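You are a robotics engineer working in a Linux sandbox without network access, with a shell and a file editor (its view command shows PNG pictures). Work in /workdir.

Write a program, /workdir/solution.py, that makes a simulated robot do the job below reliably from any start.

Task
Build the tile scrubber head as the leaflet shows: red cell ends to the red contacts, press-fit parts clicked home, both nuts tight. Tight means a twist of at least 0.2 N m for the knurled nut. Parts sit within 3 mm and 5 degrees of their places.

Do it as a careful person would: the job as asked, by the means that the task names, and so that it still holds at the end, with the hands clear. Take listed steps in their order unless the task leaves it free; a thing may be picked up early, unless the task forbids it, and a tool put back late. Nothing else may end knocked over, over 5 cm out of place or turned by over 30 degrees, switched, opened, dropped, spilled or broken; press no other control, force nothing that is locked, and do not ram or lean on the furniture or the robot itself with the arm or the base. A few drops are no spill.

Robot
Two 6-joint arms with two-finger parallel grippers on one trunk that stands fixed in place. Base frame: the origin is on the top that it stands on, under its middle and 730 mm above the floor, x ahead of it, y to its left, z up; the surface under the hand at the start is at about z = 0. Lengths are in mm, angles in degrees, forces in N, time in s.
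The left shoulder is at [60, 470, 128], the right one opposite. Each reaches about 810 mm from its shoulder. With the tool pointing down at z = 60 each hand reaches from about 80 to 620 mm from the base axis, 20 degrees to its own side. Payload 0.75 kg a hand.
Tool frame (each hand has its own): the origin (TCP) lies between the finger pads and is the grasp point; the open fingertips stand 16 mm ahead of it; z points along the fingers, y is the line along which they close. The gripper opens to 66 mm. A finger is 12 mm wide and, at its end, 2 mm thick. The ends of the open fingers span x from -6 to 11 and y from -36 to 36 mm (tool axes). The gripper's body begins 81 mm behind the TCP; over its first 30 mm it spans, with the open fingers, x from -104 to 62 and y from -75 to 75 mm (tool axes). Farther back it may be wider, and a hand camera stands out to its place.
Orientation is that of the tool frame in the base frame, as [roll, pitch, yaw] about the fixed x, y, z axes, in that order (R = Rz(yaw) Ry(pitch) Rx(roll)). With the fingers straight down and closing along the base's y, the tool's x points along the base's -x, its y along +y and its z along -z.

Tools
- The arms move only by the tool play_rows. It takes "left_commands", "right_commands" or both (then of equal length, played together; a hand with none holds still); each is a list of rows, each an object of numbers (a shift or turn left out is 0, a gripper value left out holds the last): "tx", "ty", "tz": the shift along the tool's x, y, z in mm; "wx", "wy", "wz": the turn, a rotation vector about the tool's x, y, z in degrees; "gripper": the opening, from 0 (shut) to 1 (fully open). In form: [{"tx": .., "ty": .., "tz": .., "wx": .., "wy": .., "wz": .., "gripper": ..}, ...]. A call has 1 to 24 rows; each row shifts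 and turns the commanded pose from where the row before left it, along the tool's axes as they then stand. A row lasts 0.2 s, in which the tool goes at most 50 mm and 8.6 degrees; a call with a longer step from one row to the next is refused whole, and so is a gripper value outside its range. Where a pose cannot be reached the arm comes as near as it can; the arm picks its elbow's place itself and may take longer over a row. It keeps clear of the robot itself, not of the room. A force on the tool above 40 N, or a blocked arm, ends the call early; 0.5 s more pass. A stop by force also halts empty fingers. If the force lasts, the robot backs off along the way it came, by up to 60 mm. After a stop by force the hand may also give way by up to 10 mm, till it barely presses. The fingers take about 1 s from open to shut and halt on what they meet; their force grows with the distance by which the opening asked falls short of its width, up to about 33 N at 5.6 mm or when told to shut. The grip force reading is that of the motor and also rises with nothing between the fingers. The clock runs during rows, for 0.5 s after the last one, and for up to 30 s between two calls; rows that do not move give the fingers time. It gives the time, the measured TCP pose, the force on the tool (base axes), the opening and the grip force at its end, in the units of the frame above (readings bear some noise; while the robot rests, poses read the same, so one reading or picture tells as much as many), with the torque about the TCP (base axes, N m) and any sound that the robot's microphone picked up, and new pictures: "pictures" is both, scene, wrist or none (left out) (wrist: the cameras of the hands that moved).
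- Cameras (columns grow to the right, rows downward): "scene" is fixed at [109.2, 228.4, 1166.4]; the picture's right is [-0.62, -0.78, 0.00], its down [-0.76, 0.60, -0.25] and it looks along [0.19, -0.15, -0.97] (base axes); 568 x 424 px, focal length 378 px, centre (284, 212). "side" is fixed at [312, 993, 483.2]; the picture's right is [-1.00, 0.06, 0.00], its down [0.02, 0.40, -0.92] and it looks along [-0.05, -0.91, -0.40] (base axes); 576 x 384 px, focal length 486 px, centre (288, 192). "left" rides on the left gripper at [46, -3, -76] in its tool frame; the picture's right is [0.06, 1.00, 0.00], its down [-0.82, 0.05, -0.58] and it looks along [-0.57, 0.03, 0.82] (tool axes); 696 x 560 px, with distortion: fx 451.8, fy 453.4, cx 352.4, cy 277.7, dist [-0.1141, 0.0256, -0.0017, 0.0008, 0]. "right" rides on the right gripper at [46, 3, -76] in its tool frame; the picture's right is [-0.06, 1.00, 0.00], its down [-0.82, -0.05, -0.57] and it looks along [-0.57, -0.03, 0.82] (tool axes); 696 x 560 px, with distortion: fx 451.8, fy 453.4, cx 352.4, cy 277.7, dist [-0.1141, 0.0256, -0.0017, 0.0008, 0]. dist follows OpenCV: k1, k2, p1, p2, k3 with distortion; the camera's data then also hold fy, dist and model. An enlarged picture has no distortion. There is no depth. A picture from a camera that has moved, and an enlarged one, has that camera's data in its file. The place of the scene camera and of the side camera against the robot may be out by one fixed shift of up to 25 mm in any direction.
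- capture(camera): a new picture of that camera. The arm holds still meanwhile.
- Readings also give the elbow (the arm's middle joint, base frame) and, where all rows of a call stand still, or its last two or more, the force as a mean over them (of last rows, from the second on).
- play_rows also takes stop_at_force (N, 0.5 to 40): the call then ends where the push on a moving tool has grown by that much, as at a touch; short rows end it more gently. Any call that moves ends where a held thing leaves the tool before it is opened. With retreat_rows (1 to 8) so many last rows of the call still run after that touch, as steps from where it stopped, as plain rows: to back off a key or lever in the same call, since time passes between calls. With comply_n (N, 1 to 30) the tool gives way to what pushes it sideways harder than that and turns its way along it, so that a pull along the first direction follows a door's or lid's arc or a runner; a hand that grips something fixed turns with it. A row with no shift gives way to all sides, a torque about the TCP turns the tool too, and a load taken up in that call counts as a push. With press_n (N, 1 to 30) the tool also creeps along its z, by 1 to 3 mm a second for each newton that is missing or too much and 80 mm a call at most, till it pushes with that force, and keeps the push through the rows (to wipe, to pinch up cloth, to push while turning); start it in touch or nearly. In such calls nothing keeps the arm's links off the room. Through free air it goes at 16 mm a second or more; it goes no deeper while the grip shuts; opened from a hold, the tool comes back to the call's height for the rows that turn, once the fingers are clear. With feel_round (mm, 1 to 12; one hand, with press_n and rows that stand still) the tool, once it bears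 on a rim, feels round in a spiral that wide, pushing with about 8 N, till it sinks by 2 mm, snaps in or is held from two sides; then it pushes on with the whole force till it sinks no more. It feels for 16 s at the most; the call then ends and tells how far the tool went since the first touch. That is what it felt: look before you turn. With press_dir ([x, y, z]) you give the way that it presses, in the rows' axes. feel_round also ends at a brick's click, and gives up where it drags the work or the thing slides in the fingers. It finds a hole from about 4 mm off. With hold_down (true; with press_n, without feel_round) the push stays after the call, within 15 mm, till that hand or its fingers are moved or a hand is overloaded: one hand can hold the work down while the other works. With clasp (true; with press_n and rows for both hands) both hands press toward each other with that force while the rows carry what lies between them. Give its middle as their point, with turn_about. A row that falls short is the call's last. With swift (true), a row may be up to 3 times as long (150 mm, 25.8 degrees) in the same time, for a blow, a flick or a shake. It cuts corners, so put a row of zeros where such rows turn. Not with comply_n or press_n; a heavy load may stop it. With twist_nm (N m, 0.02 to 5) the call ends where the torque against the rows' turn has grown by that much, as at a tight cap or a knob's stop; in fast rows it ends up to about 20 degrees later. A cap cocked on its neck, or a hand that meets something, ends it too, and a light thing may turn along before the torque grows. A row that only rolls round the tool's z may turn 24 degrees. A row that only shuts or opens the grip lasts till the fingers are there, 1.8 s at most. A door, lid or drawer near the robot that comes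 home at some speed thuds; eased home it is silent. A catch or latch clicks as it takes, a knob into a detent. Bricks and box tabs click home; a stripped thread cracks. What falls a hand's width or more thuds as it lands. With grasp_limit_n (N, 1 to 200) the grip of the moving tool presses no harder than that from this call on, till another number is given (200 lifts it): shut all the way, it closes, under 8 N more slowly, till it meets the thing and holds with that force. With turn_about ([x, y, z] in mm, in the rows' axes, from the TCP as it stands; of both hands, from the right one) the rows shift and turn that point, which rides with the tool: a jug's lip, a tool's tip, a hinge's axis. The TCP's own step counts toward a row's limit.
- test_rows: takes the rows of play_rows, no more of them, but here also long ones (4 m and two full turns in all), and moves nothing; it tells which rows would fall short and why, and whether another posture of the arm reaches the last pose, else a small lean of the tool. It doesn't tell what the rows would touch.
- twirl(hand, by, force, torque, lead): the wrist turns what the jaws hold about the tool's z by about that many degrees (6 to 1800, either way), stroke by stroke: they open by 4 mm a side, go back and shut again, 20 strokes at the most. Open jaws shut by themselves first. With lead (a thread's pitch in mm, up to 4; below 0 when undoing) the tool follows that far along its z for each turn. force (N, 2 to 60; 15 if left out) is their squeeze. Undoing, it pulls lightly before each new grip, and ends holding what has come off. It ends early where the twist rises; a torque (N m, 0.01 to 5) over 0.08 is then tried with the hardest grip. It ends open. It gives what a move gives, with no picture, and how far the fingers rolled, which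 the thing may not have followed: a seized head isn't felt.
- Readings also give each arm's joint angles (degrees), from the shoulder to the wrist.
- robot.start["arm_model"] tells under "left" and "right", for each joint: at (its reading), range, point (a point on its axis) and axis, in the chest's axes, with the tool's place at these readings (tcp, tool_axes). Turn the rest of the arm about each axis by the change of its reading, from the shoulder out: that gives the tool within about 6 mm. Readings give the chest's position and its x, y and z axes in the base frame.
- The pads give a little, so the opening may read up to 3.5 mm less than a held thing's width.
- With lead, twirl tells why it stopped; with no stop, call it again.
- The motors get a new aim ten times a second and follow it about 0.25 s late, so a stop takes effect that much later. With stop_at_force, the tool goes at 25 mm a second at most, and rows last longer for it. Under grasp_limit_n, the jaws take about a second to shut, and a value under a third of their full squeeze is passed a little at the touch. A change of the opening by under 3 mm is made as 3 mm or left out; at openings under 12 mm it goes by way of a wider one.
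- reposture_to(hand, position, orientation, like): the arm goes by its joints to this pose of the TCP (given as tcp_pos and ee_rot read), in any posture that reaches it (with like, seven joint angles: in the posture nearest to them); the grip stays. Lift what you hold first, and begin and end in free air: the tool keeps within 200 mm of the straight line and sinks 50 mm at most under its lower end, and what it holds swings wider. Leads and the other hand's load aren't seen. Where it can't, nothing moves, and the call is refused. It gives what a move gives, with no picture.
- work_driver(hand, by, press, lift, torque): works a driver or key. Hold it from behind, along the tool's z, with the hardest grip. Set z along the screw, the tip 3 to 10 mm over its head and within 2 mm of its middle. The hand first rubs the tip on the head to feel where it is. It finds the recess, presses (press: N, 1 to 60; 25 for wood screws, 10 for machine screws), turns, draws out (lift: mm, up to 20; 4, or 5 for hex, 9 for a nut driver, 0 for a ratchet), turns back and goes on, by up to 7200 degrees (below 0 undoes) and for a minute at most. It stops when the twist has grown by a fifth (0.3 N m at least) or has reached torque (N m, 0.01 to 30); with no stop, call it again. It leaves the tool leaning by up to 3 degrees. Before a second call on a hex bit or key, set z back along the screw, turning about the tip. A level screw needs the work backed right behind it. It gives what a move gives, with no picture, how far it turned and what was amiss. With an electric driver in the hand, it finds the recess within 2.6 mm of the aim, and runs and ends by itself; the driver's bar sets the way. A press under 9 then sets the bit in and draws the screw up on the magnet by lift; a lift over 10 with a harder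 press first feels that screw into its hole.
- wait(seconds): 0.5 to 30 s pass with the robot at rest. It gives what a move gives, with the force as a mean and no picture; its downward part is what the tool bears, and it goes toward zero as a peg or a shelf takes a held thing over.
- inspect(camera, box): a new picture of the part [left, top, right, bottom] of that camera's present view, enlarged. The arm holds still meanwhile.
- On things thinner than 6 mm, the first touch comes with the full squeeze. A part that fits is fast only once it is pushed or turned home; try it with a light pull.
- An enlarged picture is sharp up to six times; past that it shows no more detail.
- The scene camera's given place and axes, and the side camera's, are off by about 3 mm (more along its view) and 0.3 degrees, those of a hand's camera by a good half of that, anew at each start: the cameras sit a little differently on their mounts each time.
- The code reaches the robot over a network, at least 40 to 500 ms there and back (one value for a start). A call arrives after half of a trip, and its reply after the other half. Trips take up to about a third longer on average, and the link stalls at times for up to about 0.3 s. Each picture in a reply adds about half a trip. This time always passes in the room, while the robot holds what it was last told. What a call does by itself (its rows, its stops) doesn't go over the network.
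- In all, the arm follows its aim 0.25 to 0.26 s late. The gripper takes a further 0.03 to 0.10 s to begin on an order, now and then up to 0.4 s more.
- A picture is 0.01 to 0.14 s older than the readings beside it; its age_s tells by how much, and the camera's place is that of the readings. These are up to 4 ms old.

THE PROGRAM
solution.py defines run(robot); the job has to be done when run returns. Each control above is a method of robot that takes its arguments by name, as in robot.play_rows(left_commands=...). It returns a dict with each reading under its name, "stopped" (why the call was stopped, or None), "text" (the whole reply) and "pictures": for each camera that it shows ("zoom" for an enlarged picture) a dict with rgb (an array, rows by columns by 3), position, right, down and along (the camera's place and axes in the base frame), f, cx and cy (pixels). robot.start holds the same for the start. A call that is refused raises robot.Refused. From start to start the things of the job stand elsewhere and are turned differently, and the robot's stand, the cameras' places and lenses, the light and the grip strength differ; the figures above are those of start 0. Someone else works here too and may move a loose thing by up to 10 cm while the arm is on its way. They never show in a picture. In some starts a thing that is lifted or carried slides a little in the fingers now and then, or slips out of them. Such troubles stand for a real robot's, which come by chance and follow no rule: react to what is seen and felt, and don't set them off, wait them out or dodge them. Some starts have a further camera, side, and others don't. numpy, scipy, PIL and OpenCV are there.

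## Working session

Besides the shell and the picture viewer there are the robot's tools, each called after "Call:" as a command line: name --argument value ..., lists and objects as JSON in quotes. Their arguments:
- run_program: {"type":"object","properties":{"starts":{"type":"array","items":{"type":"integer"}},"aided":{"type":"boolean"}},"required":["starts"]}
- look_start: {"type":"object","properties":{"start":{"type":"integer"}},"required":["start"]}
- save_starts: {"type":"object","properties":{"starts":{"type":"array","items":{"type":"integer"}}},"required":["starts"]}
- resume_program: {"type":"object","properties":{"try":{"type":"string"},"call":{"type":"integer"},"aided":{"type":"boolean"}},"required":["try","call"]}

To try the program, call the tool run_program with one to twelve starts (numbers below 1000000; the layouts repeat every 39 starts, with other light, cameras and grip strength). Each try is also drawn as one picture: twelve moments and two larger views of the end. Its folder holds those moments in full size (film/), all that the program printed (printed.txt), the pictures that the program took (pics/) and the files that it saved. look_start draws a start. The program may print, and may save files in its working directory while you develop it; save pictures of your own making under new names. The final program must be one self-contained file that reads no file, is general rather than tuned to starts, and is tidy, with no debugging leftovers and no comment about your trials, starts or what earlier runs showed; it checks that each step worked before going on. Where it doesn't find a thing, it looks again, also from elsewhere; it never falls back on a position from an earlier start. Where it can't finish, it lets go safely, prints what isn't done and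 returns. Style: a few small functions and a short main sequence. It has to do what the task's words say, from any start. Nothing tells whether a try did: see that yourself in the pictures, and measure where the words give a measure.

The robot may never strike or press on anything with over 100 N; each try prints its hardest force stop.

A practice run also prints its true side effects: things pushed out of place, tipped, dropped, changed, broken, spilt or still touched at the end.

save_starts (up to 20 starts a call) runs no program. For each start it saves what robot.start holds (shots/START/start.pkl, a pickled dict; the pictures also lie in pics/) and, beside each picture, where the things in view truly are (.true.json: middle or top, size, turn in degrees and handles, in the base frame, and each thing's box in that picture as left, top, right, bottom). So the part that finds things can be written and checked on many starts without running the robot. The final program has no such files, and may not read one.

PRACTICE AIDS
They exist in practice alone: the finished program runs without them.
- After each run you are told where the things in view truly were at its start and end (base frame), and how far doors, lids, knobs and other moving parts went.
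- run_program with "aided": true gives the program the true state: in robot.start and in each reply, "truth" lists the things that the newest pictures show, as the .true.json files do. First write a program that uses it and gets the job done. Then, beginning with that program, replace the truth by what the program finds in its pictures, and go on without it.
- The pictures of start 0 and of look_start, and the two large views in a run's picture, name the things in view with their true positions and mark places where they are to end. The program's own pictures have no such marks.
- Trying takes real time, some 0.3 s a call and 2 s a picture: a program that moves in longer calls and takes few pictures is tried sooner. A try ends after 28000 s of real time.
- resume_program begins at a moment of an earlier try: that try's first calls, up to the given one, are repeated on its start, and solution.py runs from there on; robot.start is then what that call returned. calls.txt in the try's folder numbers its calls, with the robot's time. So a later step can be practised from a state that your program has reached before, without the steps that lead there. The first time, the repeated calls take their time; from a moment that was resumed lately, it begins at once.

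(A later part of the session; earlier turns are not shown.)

View /workdir/runs/020_start49/film.png

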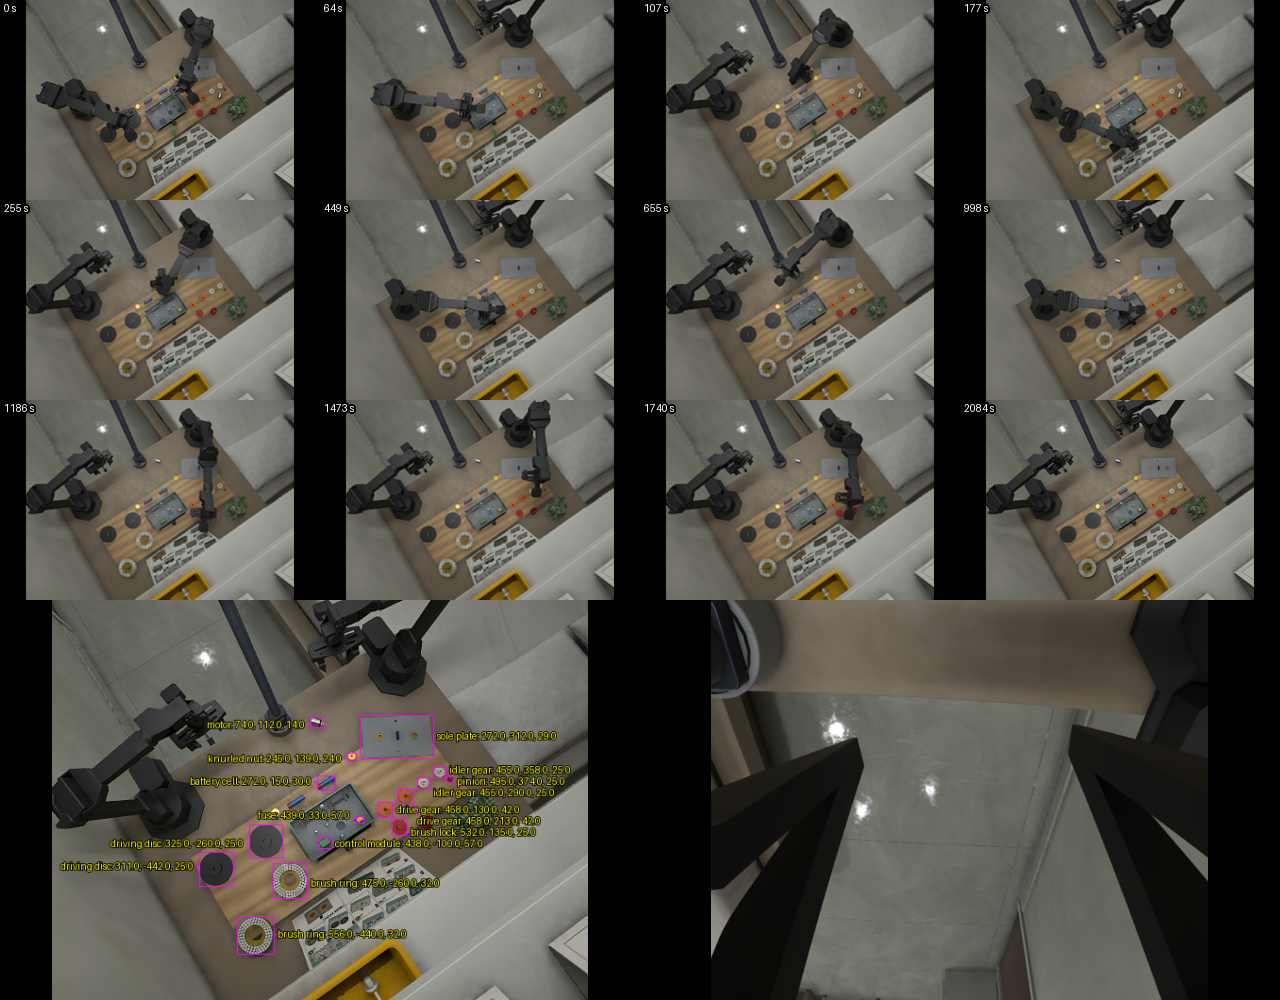

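```bash
cd /workdir; cat runs/020_start45/trace.txt | cut -c1-200 | sed -n 8,120p
```

```text
  25   71.1 PART 0 fuse cpu 26
  27   84.3   sight fuse True T m1.57 s0.64 tilt 90 [141.4  -6.1   7. ] moved [-1.  -0.5  0.1] turned -0 arm [-0.6  0.6 -2.6  0.1  0.2  0. ]
  27   84.3  grip left w20 tooltilt 24 q [  47.   59.   33.   -9.   64. -125.]
  28   87.5   sight fuse True  m1.47 s0.58 tilt 90 [141.5  -6.2   6.9] moved [ 0.1 -0.1 -0. ] turned 0 arm [-0.1  0.1 -0.6 -0.  -0.  -0. ]
  29   88.7   fingers 30 -> 29.9 tip [149.9  -7.6  14.7]
  31   90.9   fingers 0 -> 19.0 tip [146.3  -9.4  10.6]
  32   93.4   let go None w19.0
  32   93.4   hold s0.64 e40 slid [-0.   0.6  1.4 -0.5 25.6 -1.7] at [130.  -12.   19.7] ax [51.6  7.9] F [ 0.4 -0.4 -7.5] w19.0
  32   93.4   flipped e3 
  32   93.4  place STAGE tilt 90 tooltilt 4 q [ 73.  13. 116.  -5.  50.  76.]
  34  101.6   hold s0.73 e46 slid [-0.2  0.   0.5 -0.2  1.3 -0.2] at [-198.7  119.4    4.6] ax [-57.3  -0.4] F [ 0.4 -2.9  5.2] w19.0
  36  106.6   let go 33 w33.0
  37  110.0   sight fuse True T m1.69 s0.73 tilt 90 [-208.6  120.8  -10. ] moved [3.4 0.8 0.1] turned -0 arm [ 0.7 -0.   0.2  0.1 -0.3  0. ]
  37  110.0  grip left w20 tooltilt 52 q [ 98.  22. 123. -63.  63. 142.]
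  38  112.7   sight fuse True  m1.67 s0.81 tilt 90 [-210.6  121.4  -10.2] moved [-2.1  0.6 -0.1] turned 1 arm [-0.9  1.  -0.6  0.3  0.4 -0.1]
  39  113.8   fingers 30 -> 29.9 tip [-212.8  121.6   -1.4]
  41  115.9   fingers 0 -> 18.7 tip [-215.1  120.4  -11.4]
  42  118.1   let go None w18.7
  42  118.1   hold s0.80 e34 slid [ 1.8  0.2  3.  -0.1  4.4  0. ] at [-197.1  119.8    8.3] ax [-57.    3.5] F [ 0.4  2.1 -8.5] w18.7
  42  118.1   flipped e19 
  42  118.1  place SEAT tooltilt 33 q [  57.   28.   87.  -37.   52. -101.]
  44  126.1   register True s0.70 e408 [ 0.4 -0.6  0.6 -0.1 -0.1  0.1]
  44  126.1   hold s0.83 e26 slid [ 0.9 -0.1 -0.7 -0.5  3.8  0.5] at [44.6 76.8 48. ] ax [-4.5  1.5] F [-9.  13.3 -0.4] w18.7
  44  126.1   off [-0.4 -0.9 11.5]
  44  126.1  lined up h 11.5
  45  129.4   dip 19.5 push 2 went [ -1.    1.7 -13. ] F [-6.2  6.4 11.7]
  45  129.4   register True s0.69 e352 [-0.2 -0.4  0.1 -0.  -0.  -0.1]
  45  129.4   hold s0.82 e26 slid [ 0.1 -0.  -0.2 -0.   0.  -0.1] at [43.  78.7 35.2] ax [-3.9  0.3] F [-6.2  6.4 11.7] w18.7
  45  129.4   off [-1.9  0.7 -1.3]
  46  133.5   wiggle
  46  133.5   register True s0.69 e346 [ 0.1 -0.1  0.4  0.  -0.1  0. ]
  46  133.5   hold s0.84 e27 slid [ 0.4  0.  -0.7  0.   0.  -0.1] at [44.  77.7 35.5] ax [-0.4  0.3] F [-10.6  14.5   7. ] w18.7
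  46  133.5   off [-0.1 -0.2 -0.9]
  47  135.7   register True s0.68 e346 [-0.1 -0.1  0.1  0.  -0.  -0. ]
  47  135.7   hold s0.82 e26 slid [ 0.1 -0.  -0.2 -0.   0.  -0.1] at [44.  77.7 35.7] ax [-1.   0.3] F [-3.9 -0.8 17.9] w18.7
  47  135.7   off [-0.2 -0.3  8.5]
  48  139.9   wiggle
  48  139.9   register True s0.69 e350 [-0.2 -0.   0.2  0.  -0.  -0. ]
  48  139.9   hold s0.83 e26 slid [-0.   0.  -0.   0.1 -0.1  0.1] at [44.1 77.7 35.8] ax [-0.8  0.3] F [-7.6 13.1 12.7] w18.7
  48  139.9   off [-0.1 -0.3  8.6]
  49  142.2   register True s0.69 e357 [-0.2  0.  -0.3  0.  -0.  -0. ]
  49  142.2   hold s0.83 e27 slid [-0.   0.   0.   0.1 -0.  -0. ] at [44.9 77.  35.7] ax [-0.8  0.3] F [-12.2  14.2  13.6] w18.7
  49  142.2   off [ 0.8 -0.9  8.5]
  50  146.3   wiggle
  50  146.3   register True s0.69 e359 [-0.1 -0.  -0.  -0.  -0.   0. ]
  50  146.3   hold s0.83 e26 slid [ 0.  -0.   0.   0.1  0.  -0.2] at [45.  77.1 35.6] ax [-0.7  0.5] F [-7.5 12.2 12.2] w18.7
  50  146.3   off [ 0.9 -0.8  8.4]
  51  147.8   dip 1.0 push 9 went [ 0.  -0.1 -0. ] F [-1.9  4.9  9.4]
  52  148.8   dip 1.0 push 15 went [ 0.   0.1 -0. ] F [ 3.7 -2.9 16.6]
  53  149.9   dip 1.0 push 21 went [-0.1  0.1 -0.1] F [  9.4 -13.7  24.4]
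  54  150.9   dip 1.0 push 27 went [-0.2  0.1 -0.1] F [ 11.3 -16.9  29. ]
  55  151.9   dip 1.0 push 33 went [-0.1  0.1 -0. ] F [ 12.  -15.   31.4]
  56  153.1 STOPPED stopped in row 2 (left hand): the force on the tool passed its limit at 40 N (the readings
  56  153.1 SETBACK in dip stopped in row 2 (left hand): the force on the tool passed its limit at 40 N (the readings
  57  153.9   register True s0.70 e354 [ 0.  -0.3  0.1 -0.  -0.1 -0. ]
  57  153.9   hold s0.81 e26 slid [-0.  -0.   0.1 -0.   0.1  0.1] at [45.1 77.3 35.5] ax [-1.8 -0.4] F [ 0.6 -1.7  2.1] w18.7
  57  153.9   off [ 0.7 -0.9  8.3]
  58  157.2   let go 26 w25.7
  58  157.2   register True s0.65 e461 [-0.1  0.   0.4  0.  -0.   0. ]
  58  157.2   SEEN s0.46 e12 [-0.3  1.   2.6  1.8 -1.2 -0. ]
  58  157.2  TAMP
  63  169.6   register True s0.53 e322 [-0.7  0.2  0.  -0.   0.1  0. ]
  64  171.6   stroke from [ 2.6  0.  13.1] to [-1.4  0.2 -2.2] [ 0.2  0.1 -0.3]
  65  173.2   dip 6.8 push 2 went [-0.9  0.9 -9.5] F [-13.7  14.4   0.9]
  66  174.4   dip 1.0 push 9 went [ 0.1  0.1 -0.1] F [-13.2  13.6   7.3]
  67  175.5   dip 1.0 push 15 went [ 0.  0. -0.] F [-12.5  13.6  13.1]
  68  176.5   dip 1.0 push 21 went [ 0.   0.1 -0.1] F [ 13.7 -13.9  30.7]
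  69  177.8 STOPPED stopped in row 2 (left hand): the force on the tool passed its limit at 40 N (the readings
  69  177.8 SETBACK in dip stopped in row 2 (left hand): the force on the tool passed its limit at 40 N (the readings
  70  179.0   dip 1.0 push 33 went [-0.6  0.7 -0.1] F [ 9.8 -8.9 26.9]
  71  180.0   dip 1.0 push 39 went [ 0.   0.1 -0. ] F [ 4.2 -2.8 27.8]
  72  181.0 STOPPED stopped in row 2 (left hand): the force on the tool passed its limit at 40 N (the readings
  72  181.0 SETBACK in dip stopped in row 2 (left hand): the force on the tool passed its limit at 40 N (the readings
  73  182.2   dip 1.0 push 22 went [-0.4  0.7 -0.3] F [ 8.2 -6.9 19.4]
  74  183.4   dip 1.0 push 33 went [-0.2  0.1 -0.1] F [ 15.6 -14.8  30.9]
  75  184.7 STOPPED stopped in row 2 (left hand): the force on the tool passed its limit at 40 N (the readings
  75  184.7 SETBACK in dip stopped in row 2 (left hand): the force on the tool passed its limit at 40 N (the readings
  76  186.1 STOPPED stopped in row 3 (left hand): the force on the tool passed its limit at 40 N (the readings
  76  186.1 SETBACK in dip stopped in row 3 (left hand): the force on the tool passed its limit at 40 N (the readings
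  77  187.3   dip 1.0 push 20 went [-0.4  0.7  0.3] F [ 14.1 -13.9  19.2]
  78  189.2 STOPPED stopped in row 7 (left hand): the force on the tool passed its limit at 40 N (the readings
  79  190.4   dip 1.0 push 20 went [ -2.6   2.4 -14.8] F [-4.8  4.7  1.1]
  81  195.2 STOPPED stopped in row 3 (left hand): the force on the tool passed its limit at 46 N (the readings
  81  195.2 SETBACK in dip stopped in row 3 (left hand): the force on the tool passed its limit at 46 N (the readings
  82  196.4   dip 1.0 push 24 went [ 0.1  0.2 -0. ] F [-2.8  4.3 12.1]
  83  197.6 STOPPED stopped in row 3 (left hand): the force on the tool passed its limit at 48 N (the readings
  83  197.6 SETBACK in dip stopped in row 3 (left hand): the force on the tool passed its limit at 48 N (the readings
  84  200.2   let go None w0.0
  84  200.2 SETBACK in tamp the part does not click home
  85  203.9   let go 8 w8.1
 102  213.8 survey origin [395.4  18.8  17. ] missing [] inside ['fuse'] scene moved [ 0.2 -0.1  0.  -0.   0.  -0. ]
 102  213.8 PART 0 fuse cpu 59
 103  241.8 overlook [44.  78.  36.5] 190 left
 103  241.8   register True s0.70 e842 [-0.3  0.2 -0.1 -0.1  0.1 -0.1]
 103  241.8   UNSEEN s0.26 e-1 [ 0.8  1.6  0.8 -2.6  2.1 -0.6]
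 104  245.2   register True s0.66 e1100 [-0.1  0.1  0.1 -0.1 -0.   0.1]
 104  245.2   sight fuse False T m0.59 s0.42 tilt 2 [43.5 78.6 42.8] moved [0. 0. 0.] turned 0 arm [-0.1  0.1  0.1 -0.1 -0.   0.1]
 104  245.2 SETBACK in approach the part is not where it was seen
 105  254.3   let go 74 w65.8
 121  262.3 survey origin [395.4  18.8  17. ] missing [] inside ['fuse'] scene moved [ 0.  0.  0. -0.  0.  0.]
 121  262.3 PART 0 fuse cpu 88
 123  292.9 overlook [44.  78.  36.5] 190 left
 123  292.9   register True s0.70 e891 [-0.1 -0.5  0.  -0.1  0.1 -0. ]
 123  292.9   UNSEEN s0.25 e-1 [ 1.2  1.1  0.3 -3.5  1.3 -0.9]
 124  298.7 overlook [ 52.4 101.2  39. ] 190 left
 124  298.7   register True s0.68 e742 [-0.4 -0.2  0.1 -0.1  0.1 -0. ]
 124  298.7   sight fuse True T m1.19 s0.53 tilt 88 [ 50.7 103.2  44.1] moved [-1.7  2.1  5.1] turned 2 arm [-0.4 -0.2  0.1 -0.1  0.1 -0. ]
 125  307.7 overlook [ 50.7 103.2  44.1] 190 left
 125  307.7   register True s0.70 e765 [-0.2  0.  -0.2 -0.   0.1 -0. ]
 125  307.7   sight fuse True T m1.14 s0.60 tilt 37 [ 50.5 102.5  43.3] moved [-0.1 -0.8 -0.8] turned -50 arm [-0.2  0.  -0.2 -0.   0.1 -0. ]
 125  307.7 SETBACK in approach no hand can take the part where it lies
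 126  318.1   let go 74 w65.8
 142  326.7 survey origin [395.4  18.8  17. ] missing [] inside ['fuse'] scene moved [-0.  0.  0. -0.  0. -0.]
```

```bash
cd /workdir; python3 dev/ev.py 020:45:44,45,46,49,57,58,63,103,124,125 2>&1 | tail -3; cat src/d_parts.py | sed -n 1,169p
```

```text
# ---------------------------------------------------------------- the parts, in the housing's frame
# The world's origin is the middle of the housing's underside, on the board's top.

TABLE, DECK = -17.0, 27.2
RIM, BOSS = DECK + 31.45, DECK + 15.1
SOLE, SHAFT_TOP, THREAD = RIM + 0.4, BOSS + 50, 6.0
IDLER_PINS, DRIVE_PINS, STUDS = [(0, 18), (0, -18)], [(0, 60), (0, -60)], [(-56, 0), (56, 0)]
CRADLES, WELL, FUSE_SOCKET, MODULE_SOCKET = [(-43, 55), (-43, -55)], (26.9, 18), (44, 78.05), (44, -55)


def box(*spans):
    return list(itertools.product(*spans))


def housing_shape():
    shape, inside = Shape(2.5), rectangle((137.8, 231.9))
    shape.outline(inside, RIM).outline(inside, DECK).ring(14.1, DECK, WELL)
    shape.solid(box((-69, 69), (-116, 116), (0, DECK))).solid(np.vstack([circle(12.6, x, (29.5, 0), 12)[:, ::-1] for x in (73, 107.5)]))
    for k in (-1, 1):
        shape.line([k * 72.8, -110, RIM], [k * 72.8, 110, RIM]).line([-64, k * 119.8, RIM], [64, k * 119.8, RIM])
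        shape.solid(box((k * 68.9, k * 72.8), (-119.8, 119.8), (0, RIM)))
        shape.solid(box((-72.8, 72.8), (k * 115.95, k * 119.8), (0, RIM)))
    for at in IDLER_PINS + DRIVE_PINS:
        shape.turned([(6.26, DECK, 1), (6.26, BOSS, 1), (2.88, BOSS, 1), (2.88, BOSS + 11.8, 0), (1.84, BOSS + 13, 1)], at)
    for at in STUDS:
        shape.turned([(6.95, DECK, 1), (6.95, RIM + 0.4, 1), (3.1, RIM + 0.4, 1), (3.1, RIM + 16.1, 0), (2, RIM + 17.3, 1)], at)
    for x, y in CRADLES:
        shape.block((10.55, 50.9), DECK, DECK + 2.4, (x, y), foot=0)
        for k in (-1, 1):
            shape.block((15.6, 3.75), DECK, DECK + 16.6, (x, y + k * 35.2))
            for across in (-10.9, 10.9):
                shape.block((2.7, 5.5), DECK, DECK + 12.95, (x + across, y + k * 24))
    for at, outer, inner in ((FUSE_SOCKET, (17.75, 23.7), (10.4, 16.75)), (MODULE_SOCKET, (25.7, 37.7), (18.45, 30.8))):
        shape.block(outer, DECK, DECK + 9.25, at).outline(rectangle(inner, at), DECK + 9.25)
    return shape


def plug_shape(body, foot):
    sole = rectangle(np.subtract(foot, 3.6))
    shape = Shape(1.0).block(body, 10, 26).block(foot, 1.8, 9.99).outline(sole, 0, 0.5)
    return shape.solid(np.vstack([np.c_[sole, np.zeros(4)], np.c_[rectangle(foot), np.full(4, 1.8)]]))


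def gear_shapes(teeth, root, tip, z0, z1, hub, bore=0.0, mouth=0.0):
    """The shape with its teeth, a rough one with a smooth rim, and one with only the edges that stay as it spins."""
    middle = (root + tip) / 2
    rough = Shape(1.5).turned([(middle, z0, 1), (middle, z1, 1)])
    shapes = Shape(1.0).gear(teeth, root, tip, z0, z1), rough, Shape(1.5).solid(rough.solids[0])
    for shape in shapes:
        shape.turned(hub)
        if bore:
            shape.ring(bore, max(z1, hub[-1][1]) + 0.01).ring(mouth, -0.01)
    return shapes


def ring_shape():
    shape = Shape(2.5).ring(54.4, 0).ring(54.4, 8.5, weight=0.5).ring(20.55, 8.51).ring(20.55, 0)
    shape.ring(31.9, 29, weight=0.4).ring(53.9, 29, weight=0.4)
    return shape.hoop(20.55, 54.4, 0, 8.5).hoop(32.2, 53.6, 8.5, 28.8)


def plate_shape():
    shape = Shape(2.5).block((146, 240), 0, 4, foot=0.3).block((26.4, 5.9), 4, 23, foot=0.7)
    for at in DRIVE_PINS:
        shape.turned([(11.9, 4, 0.5), (11.9, 6.6, 1)], at).ring(7.15, 6.61, at)
    for at in STUDS:
        shape.ring(4.1, 4.01, at)
    return shape


def attitudes(most_tilt, step, spins):
    """Rotations that cover all directions of an axis up to a tilt, with these spins about the axis."""
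    found = []
    for tilt in np.arange(0, most_tilt + 1, step):
        count = max(1, round(360 / step * math.sin(math.radians(tilt))))
        found += [rz(360 * k / count) @ ry(tilt) @ rz(spin) for k in range(count) for spin in spins]
    return np.array(found)


# A stretch, from low to high along the z of its pose in the part, that fingers can hold from both sides of its y.
Handle = collections.namedtuple("Handle", "width low high cost pose", defaults=(0, np.eye(4)))
CROSSWISE, ENDWISE = frame(rotation=rz(90)), frame(13 * UP, rx(90) @ ry(90))


class Kind:
    """A sort of part. Its rests are the (tilt, spin) in which it can lie on a flat top, the likeliest first."""

    def __init__(self, name, shapes, colours, handles, rests, teeth=0, boxy=False):
        self.name, self.colours, self.handles, self.teeth, self.boxy = name, colours, handles, teeth, boxy
        self.shape, self.rough, self.core = shapes if teeth else [shapes] * 3
        points = np.vstack([self.shape.edges[:, :3], *self.shape.solids])
        self.corners = points[ConvexHull(points, qhull_options="C-0.05").vertices]
        self.middle = np.array([0, 0, points[:, 2].max() / 2])
        self.radius = norm(points - self.middle).max()
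        self.skin = np.vstack([self.corners, self.rough.edges[::2, :3]])
        self.spins = np.array([frame(rotation=rz(spin)) for spin in range(0, 360, 180 if boxy else 15)])
        self.rests = [ry(tilt) @ rz(spin) for tilt, spin in rests]
        self.attitudes = attitudes(135 if rests[0] == LIES else 180 if len(rests) > 1 else 45, 22.5 if boxy else 15, np.arange(8) * 22.5 if boxy else [0])

    def headings(self, rest, step):
        """All the ways, step degrees apart, in which the part can point while it lies in this rest."""
        span = 360 if abs(rest[2, 2]) < 0.99 else 180 if self.boxy else 1
        return np.array([rz(yaw) @ rest for yaw in np.arange(0, span, step)])

    def flipped(self, pose, width=0.0):
        """The pose, turned end for end about the handle that is nearest to this width."""
        handle = min(self.handles, key=lambda handle: abs(handle.width - width))
        return pose @ handle.pose @ frame((handle.low + handle.high) * UP, rx(180)) @ inv(handle.pose)


STANDS, LIES, HEADS = (0, 0), (90, 0), (180, 0)
HOUSING = housing_shape()
POLE_SOCKET = Shape(1.5).turned([(12.6, 0, 0), (12.6, 32, 0)]), frame((73, 0, 29.5), ry(90))
FUSE = Kind("fuse", plug_shape((19.8, 13.8), (15.8, 9.5)), dict(yellow=1),
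            [Handle(14, 10, 26), Handle(20, 10, 26, 0.8, CROSSWISE), Handle(26, -6, 6, 2, ENDWISE)], [STANDS, (90, 90), LIES, HEADS], boxy=True)
MODULE = Kind("control module", plug_shape((33.8, 21.8), (29.7, 17.6)), dict(green=1),
              [Handle(22, 10, 26), Handle(34, 10, 26, 0.8, CROSSWISE), Handle(26, -6, 6, 2, ENDWISE)], [STANDS, (90, 90), LIES, HEADS], boxy=True)
MOTOR = Kind("motor", Shape(1.0).turned([(11.9, 0, 0.5), (14, 2, 0.5), (14, 31.1, 1), (13.7, 31.1, 0), (13.7, 32.9, 0.5),
                                         (13.4, 33.9, 0.5), (2, 33.9, 0.5), (2, 45, 1)]),
             dict(dark=1, grey=1, white=1, table=0, board=-0.7, teal=-0.5), [Handle(28, 2, 32)], [STANDS, LIES])
CELL = Kind("cell", Shape(1.0).turned([(8.15, 0, 0.5), (9, 1, 0.5), (9, 52.9, 1), (9, 64.4, 0.5), (8.15, 65.4, 0.5)]),
            dict(blue=1, red=1), [Handle(18, 26.2, 39.2)], [LIES])
RED_END = np.array(box((-3, 0, 3), (-3, 0, 3), (56, 59, 62)))
IDLER = Kind("idler gear", gear_shapes(24, 17.1, 19.3, 0, 7.2, [(8.05, 7.2, 0.5), (8.05, 14.9, 1)], 3.28, 4.24), dict(white=1, grey=0.6, dark=0.3),
             [Handle(16, 7.2, 14.9), Handle(35, 0, 7.2, 0.8)], [STANDS, LIES, HEADS], teeth=24)
PINION = Kind("pinion", gear_shapes(12, 8.15, 9.95, 0, 8.3, [(6.45, 8.3, 0.5), (6.45, 16.1, 1)], 2.3, 3), dict(yellow=1),
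              [Handle(16.6, 0, 8.3), Handle(12.9, 8.3, 16.1, 2)], [STANDS, LIES, HEADS], teeth=12)
DRIVE = Kind("drive gear", gear_shapes(32, 23.25, 25.33, 0, 7, [(6.17, 7, 0.5), (6.17, 48.1, 0.7), (4.3, 50.1, 0.7)]), dict(orange=1),
             [Handle(12.3, 7, 48)], [STANDS, (114, 0)], teeth=32)
PLATE = Kind("sole plate", plate_shape(), dict(grey=1), [Handle(6, 4, 23)], [STANDS], boxy=True)
BUSHES = Shape().turned([(14, 0, 0), (14, 7, 0)], DRIVE_PINS[0]).turned([(14, 0, 0), (14, 7, 0)], DRIVE_PINS[1])
BUSHES.solid(box((-15, 15), (-5, 5), (0, 24)))
NUT = Kind("knurled nut", gear_shapes(20, 12.7, 13.45, 4.1, 14.1, [(7.6, 0, 1), (7.6, 4.1, 0.5)], 3.3, 4.4), dict(yellow=1),
           [Handle(25.8, 4.1, 14)], [STANDS, LIES, HEADS], teeth=20)
DISC = Kind("driving disc", Shape(2.5).turned([(54.3, 0, 0.5), (54.3, 5, 1), (19.6, 5, 0.7), (19.6, 16, 1)]).ring(6.75, 16.01),
            dict(dark=1), [Handle(39.5, 5, 16)], [STANDS])
RING = Kind("brush ring", ring_shape(), dict(white=1, yellow=1, grey=1, dark=0), [Handle(22, 8.5, 29, 0, frame((0, y, 0))) for y in (-42.9, 42.9)], [STANDS])
LOCK = Kind("brush lock", Shape(1.5).turned([(26, 0, 1), (26, 1.8, 1), (10.5, 1.8, 0.5), (10.5, 14.2, 0.5), (9.25, 16, 0.5)]),
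            dict(red=1), [Handle(21, 1.8, 14.2)], [STANDS, HEADS])


class Seat:
    """A part's pose in the assembly, its way in from the mouth, the play there, how high it may seem after a light push, and if it clicks."""

    def __init__(self, kind, pose, depth, play=1.2, slack=3, clicks=False):
        self.kind, self.pose, self.depth, self.play, self.slack, self.clicks = kind, pose, depth, play, slack, clicks
        self.part, self.tried, self.tamps, self.past_grips = None, False, 0, []


def seats_of(kind, places, z, mouth, rotation=np.eye(3), **fit):
    return [Seat(kind, frame((*place, z), rotation), mouth - z, **fit) for place in places]


def leaflet_steps(red_sides):
    """All seats in the leaflet's order; red_sides tells for each cell holder on which side (y) its red contact is."""
    cells = [Seat(CELL, frame((x, y - 32.7 * end, DECK + 11.6), rx(-90 * end)), 14.2, slack=8.5, clicks=True)
             for (x, y), end in zip(CRADLES, red_sides)]
    return [*seats_of(FUSE, [FUSE_SOCKET], DECK, DECK + 9.25, rz(90), slack=8.5, clicks=True),
            *seats_of(MODULE, [MODULE_SOCKET], DECK, DECK + 9.25, rz(90), slack=8.5, clicks=True),
            *seats_of(MOTOR, [WELL], DECK - 20, DECK, slack=3.5, clicks=True),
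            *cells,
            *seats_of(IDLER, IDLER_PINS, BOSS, BOSS + 13),
            *seats_of(PINION, [WELL], DECK + 13.9, DECK + 25, play=0.8, slack=5, clicks=True),
            *seats_of(DRIVE, DRIVE_PINS, BOSS, BOSS + 13),
            *seats_of(PLATE, [(0, 0)], SOLE, SHAFT_TOP, play=1.8, slack=6),
            *seats_of(NUT, STUDS, SOLE + 4 + THREAD, RIM + 17.3),
            *seats_of(DISC, DRIVE_PINS, SOLE + 6.6, SHAFT_TOP),
            *seats_of(RING, DRIVE_PINS, SOLE + 11.6, SOLE + 22.6, play=0.9, slack=5.5),
            *seats_of(LOCK, DRIVE_PINS, SOLE + 22.6, SHAFT_TOP, slack=8, clicks=True)]
```

View /workdir/tmp/a.png

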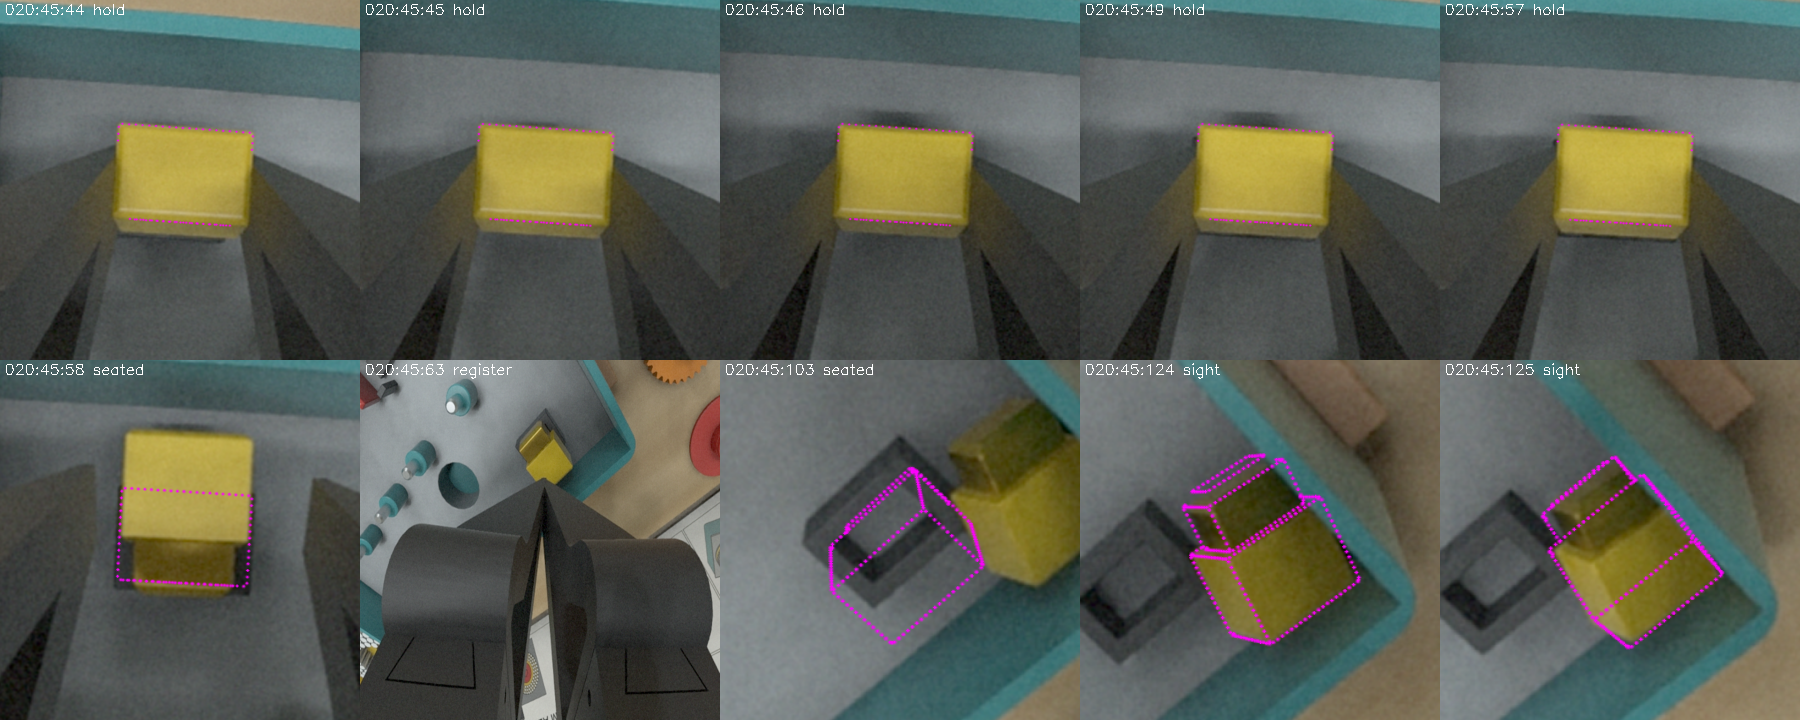

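```bash
cd /workdir; for s in 76 78 40 46 47 48 50; do echo == $s; awk '/ PART /{p=$4" "$5} /SETBACK/{if($0!~/in dip|in press/)print p": "$0}' runs/020_start$s/trace.txt | cut -c1-150 | head -3; done; cat dev/build.py; tail -25 dev/hooks.py | cut -c1-260
```

```text
== 76
11 knurled:  349  910.1 SETBACK in screw_down the nut is not seen to sit on the plate
15 brush:  520 1270.4 SETBACK in insert the part did not stay in its seat
== 78
1 control:   56  160.9 SETBACK in pick the part has moved
14 driving:  494 1146.3 SETBACK in approach stopped in row 20 (right hand): the arm was blocked (upper arm on something outside); the 
14 driving:  495 1149.0 SETBACK in let_go stopped in row 9 (right hand): the arm was blocked (upper arm on something outside); the c
== 40
0 fuse:   84  199.7 SETBACK in tamp the part does not click home
== 46
3 cell:  114  306.5 SETBACK in insert the part has skidded off its seat
3 cell:  125  337.6 SETBACK in measure the part has swung in the fingers
== 47
7 pinion:  172  440.4 SETBACK in let_go stopped in row 2 (left hand): the force on the tool passed its limit at 40 N (the readings
11 knurled:  275  657.1 SETBACK in line_up the part slipped out of the fingers
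== 48
1 control:   85  194.3 SETBACK in tamp the part does not click home
2 motor:  143  333.1 SETBACK in measure the part has swung in the fingers
== 50
2 motor:   88  209.6 SETBACK in set_down the part slipped out of the fingers
18 brush:  559 1317.2 SETBACK in slide_home the part does not go down its seat
"""build.py [final] | build.py "{start:[seat indices]}" [extra.py]"""
import glob,sys,pickle,numpy as np
parts=[open(f).read().strip('\n') for f in sorted(glob.glob('/workdir/src/[a-z]_*.py'))]
s='\n\n\n'.join(parts)+'\n'
if sys.argv[1]!='final':
    keys={}
    for f in glob.glob('/workdir/shots/*/start.pkl'):
        r=pickle.load(open(f,'rb'));keys[int(f.split('/')[-2])]=[float(x) for x in np.r_[r['left_tcp_pos'],r['right_tcp_pos'],r['pictures']['scene']['position']]]
    plan=eval(sys.argv[1])
    s+='\nKEYS=%r\nPLAN=%r\nKEEP_GOING=%r;TRIES=%d\n'%({k:v for k,v in keys.items() if k in plan},plan,bool(plan),4 if plan else 15)+open('/workdir/dev/hooks.py').read()
    for f in sys.argv[2:]: s+='\n'+open(f).read()
compile(s,'solution.py','exec');open('/workdir/solution.py','w').write(s);print(len(s.splitlines()),'lines')
wrap(Bench,'overlook',lambda r,c,b,p,d:say('overlook',p,d,r.hand))
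for n in ('pick','set_down','put_back','recover','enter','slide_home','tamp','insert','bring','screw_down','tighten','sight_nut','lift','withdraw'): wrap(G,n)
wrap(G,'tamp',None,lambda b,s:say(' TAMP'));wrap(G,'housing_moved',lambda r,c,*a:say('  housing moved',r))
wrap(Bench,'calibrate');wrap(Bench,'find')
def _init(r,c,b,robot): BENCH[0]=b
wrap(Bench,'__init__',_init)
_persist=persist;START=[None]
def dump():
    open('trace.txt','w').write('\n'.join(LINES)+'\n')
def persist(bench,step,*d,**k):
    if step is fit_part and PLAN.get(START[0]) is not None and bench.seats.index(d[0]) not in PLAN[START[0]]: return True
    ok=_persist(bench,step,*d,tries=TRIES);dump()
    if not ok: say('GAVE UP')
    if not ok and step is fit_part and KEEP_GOING and bench.seats.index(d[0]) not in (8,9,10):
        return _persist(bench,lambda b:recover(b,False),tries=2)
    return ok
_run=run
def run(robot):
    key=np.r_[robot.start['left_tcp_pos'],robot.start['right_tcp_pos'],robot.start['pictures']['scene']['position']]
    START[0]=next((s for s,k in KEYS.items() if norm(key-k)<.3),None)
    try: _run(Rec(robot))
    except Exception: say(traceback.format_exc());print(traceback.format_exc()[-600:])
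    finally:
        say('END cpu %.0f wall %.0f'%(time.process_time(),WALL[-1]-WALL[0]),[a.lags.round(2).tolist() for a in BENCH[0].arms]);dump()
        pickle.dump(dict(wall=WALL,calls=CALLS,events=EVENTS,scenes=SCENES,truth=robot.start.get('truth'),mounts={a.hand:a.mount for a in BENCH[0].arms}),open('log.pkl','wb'))
```

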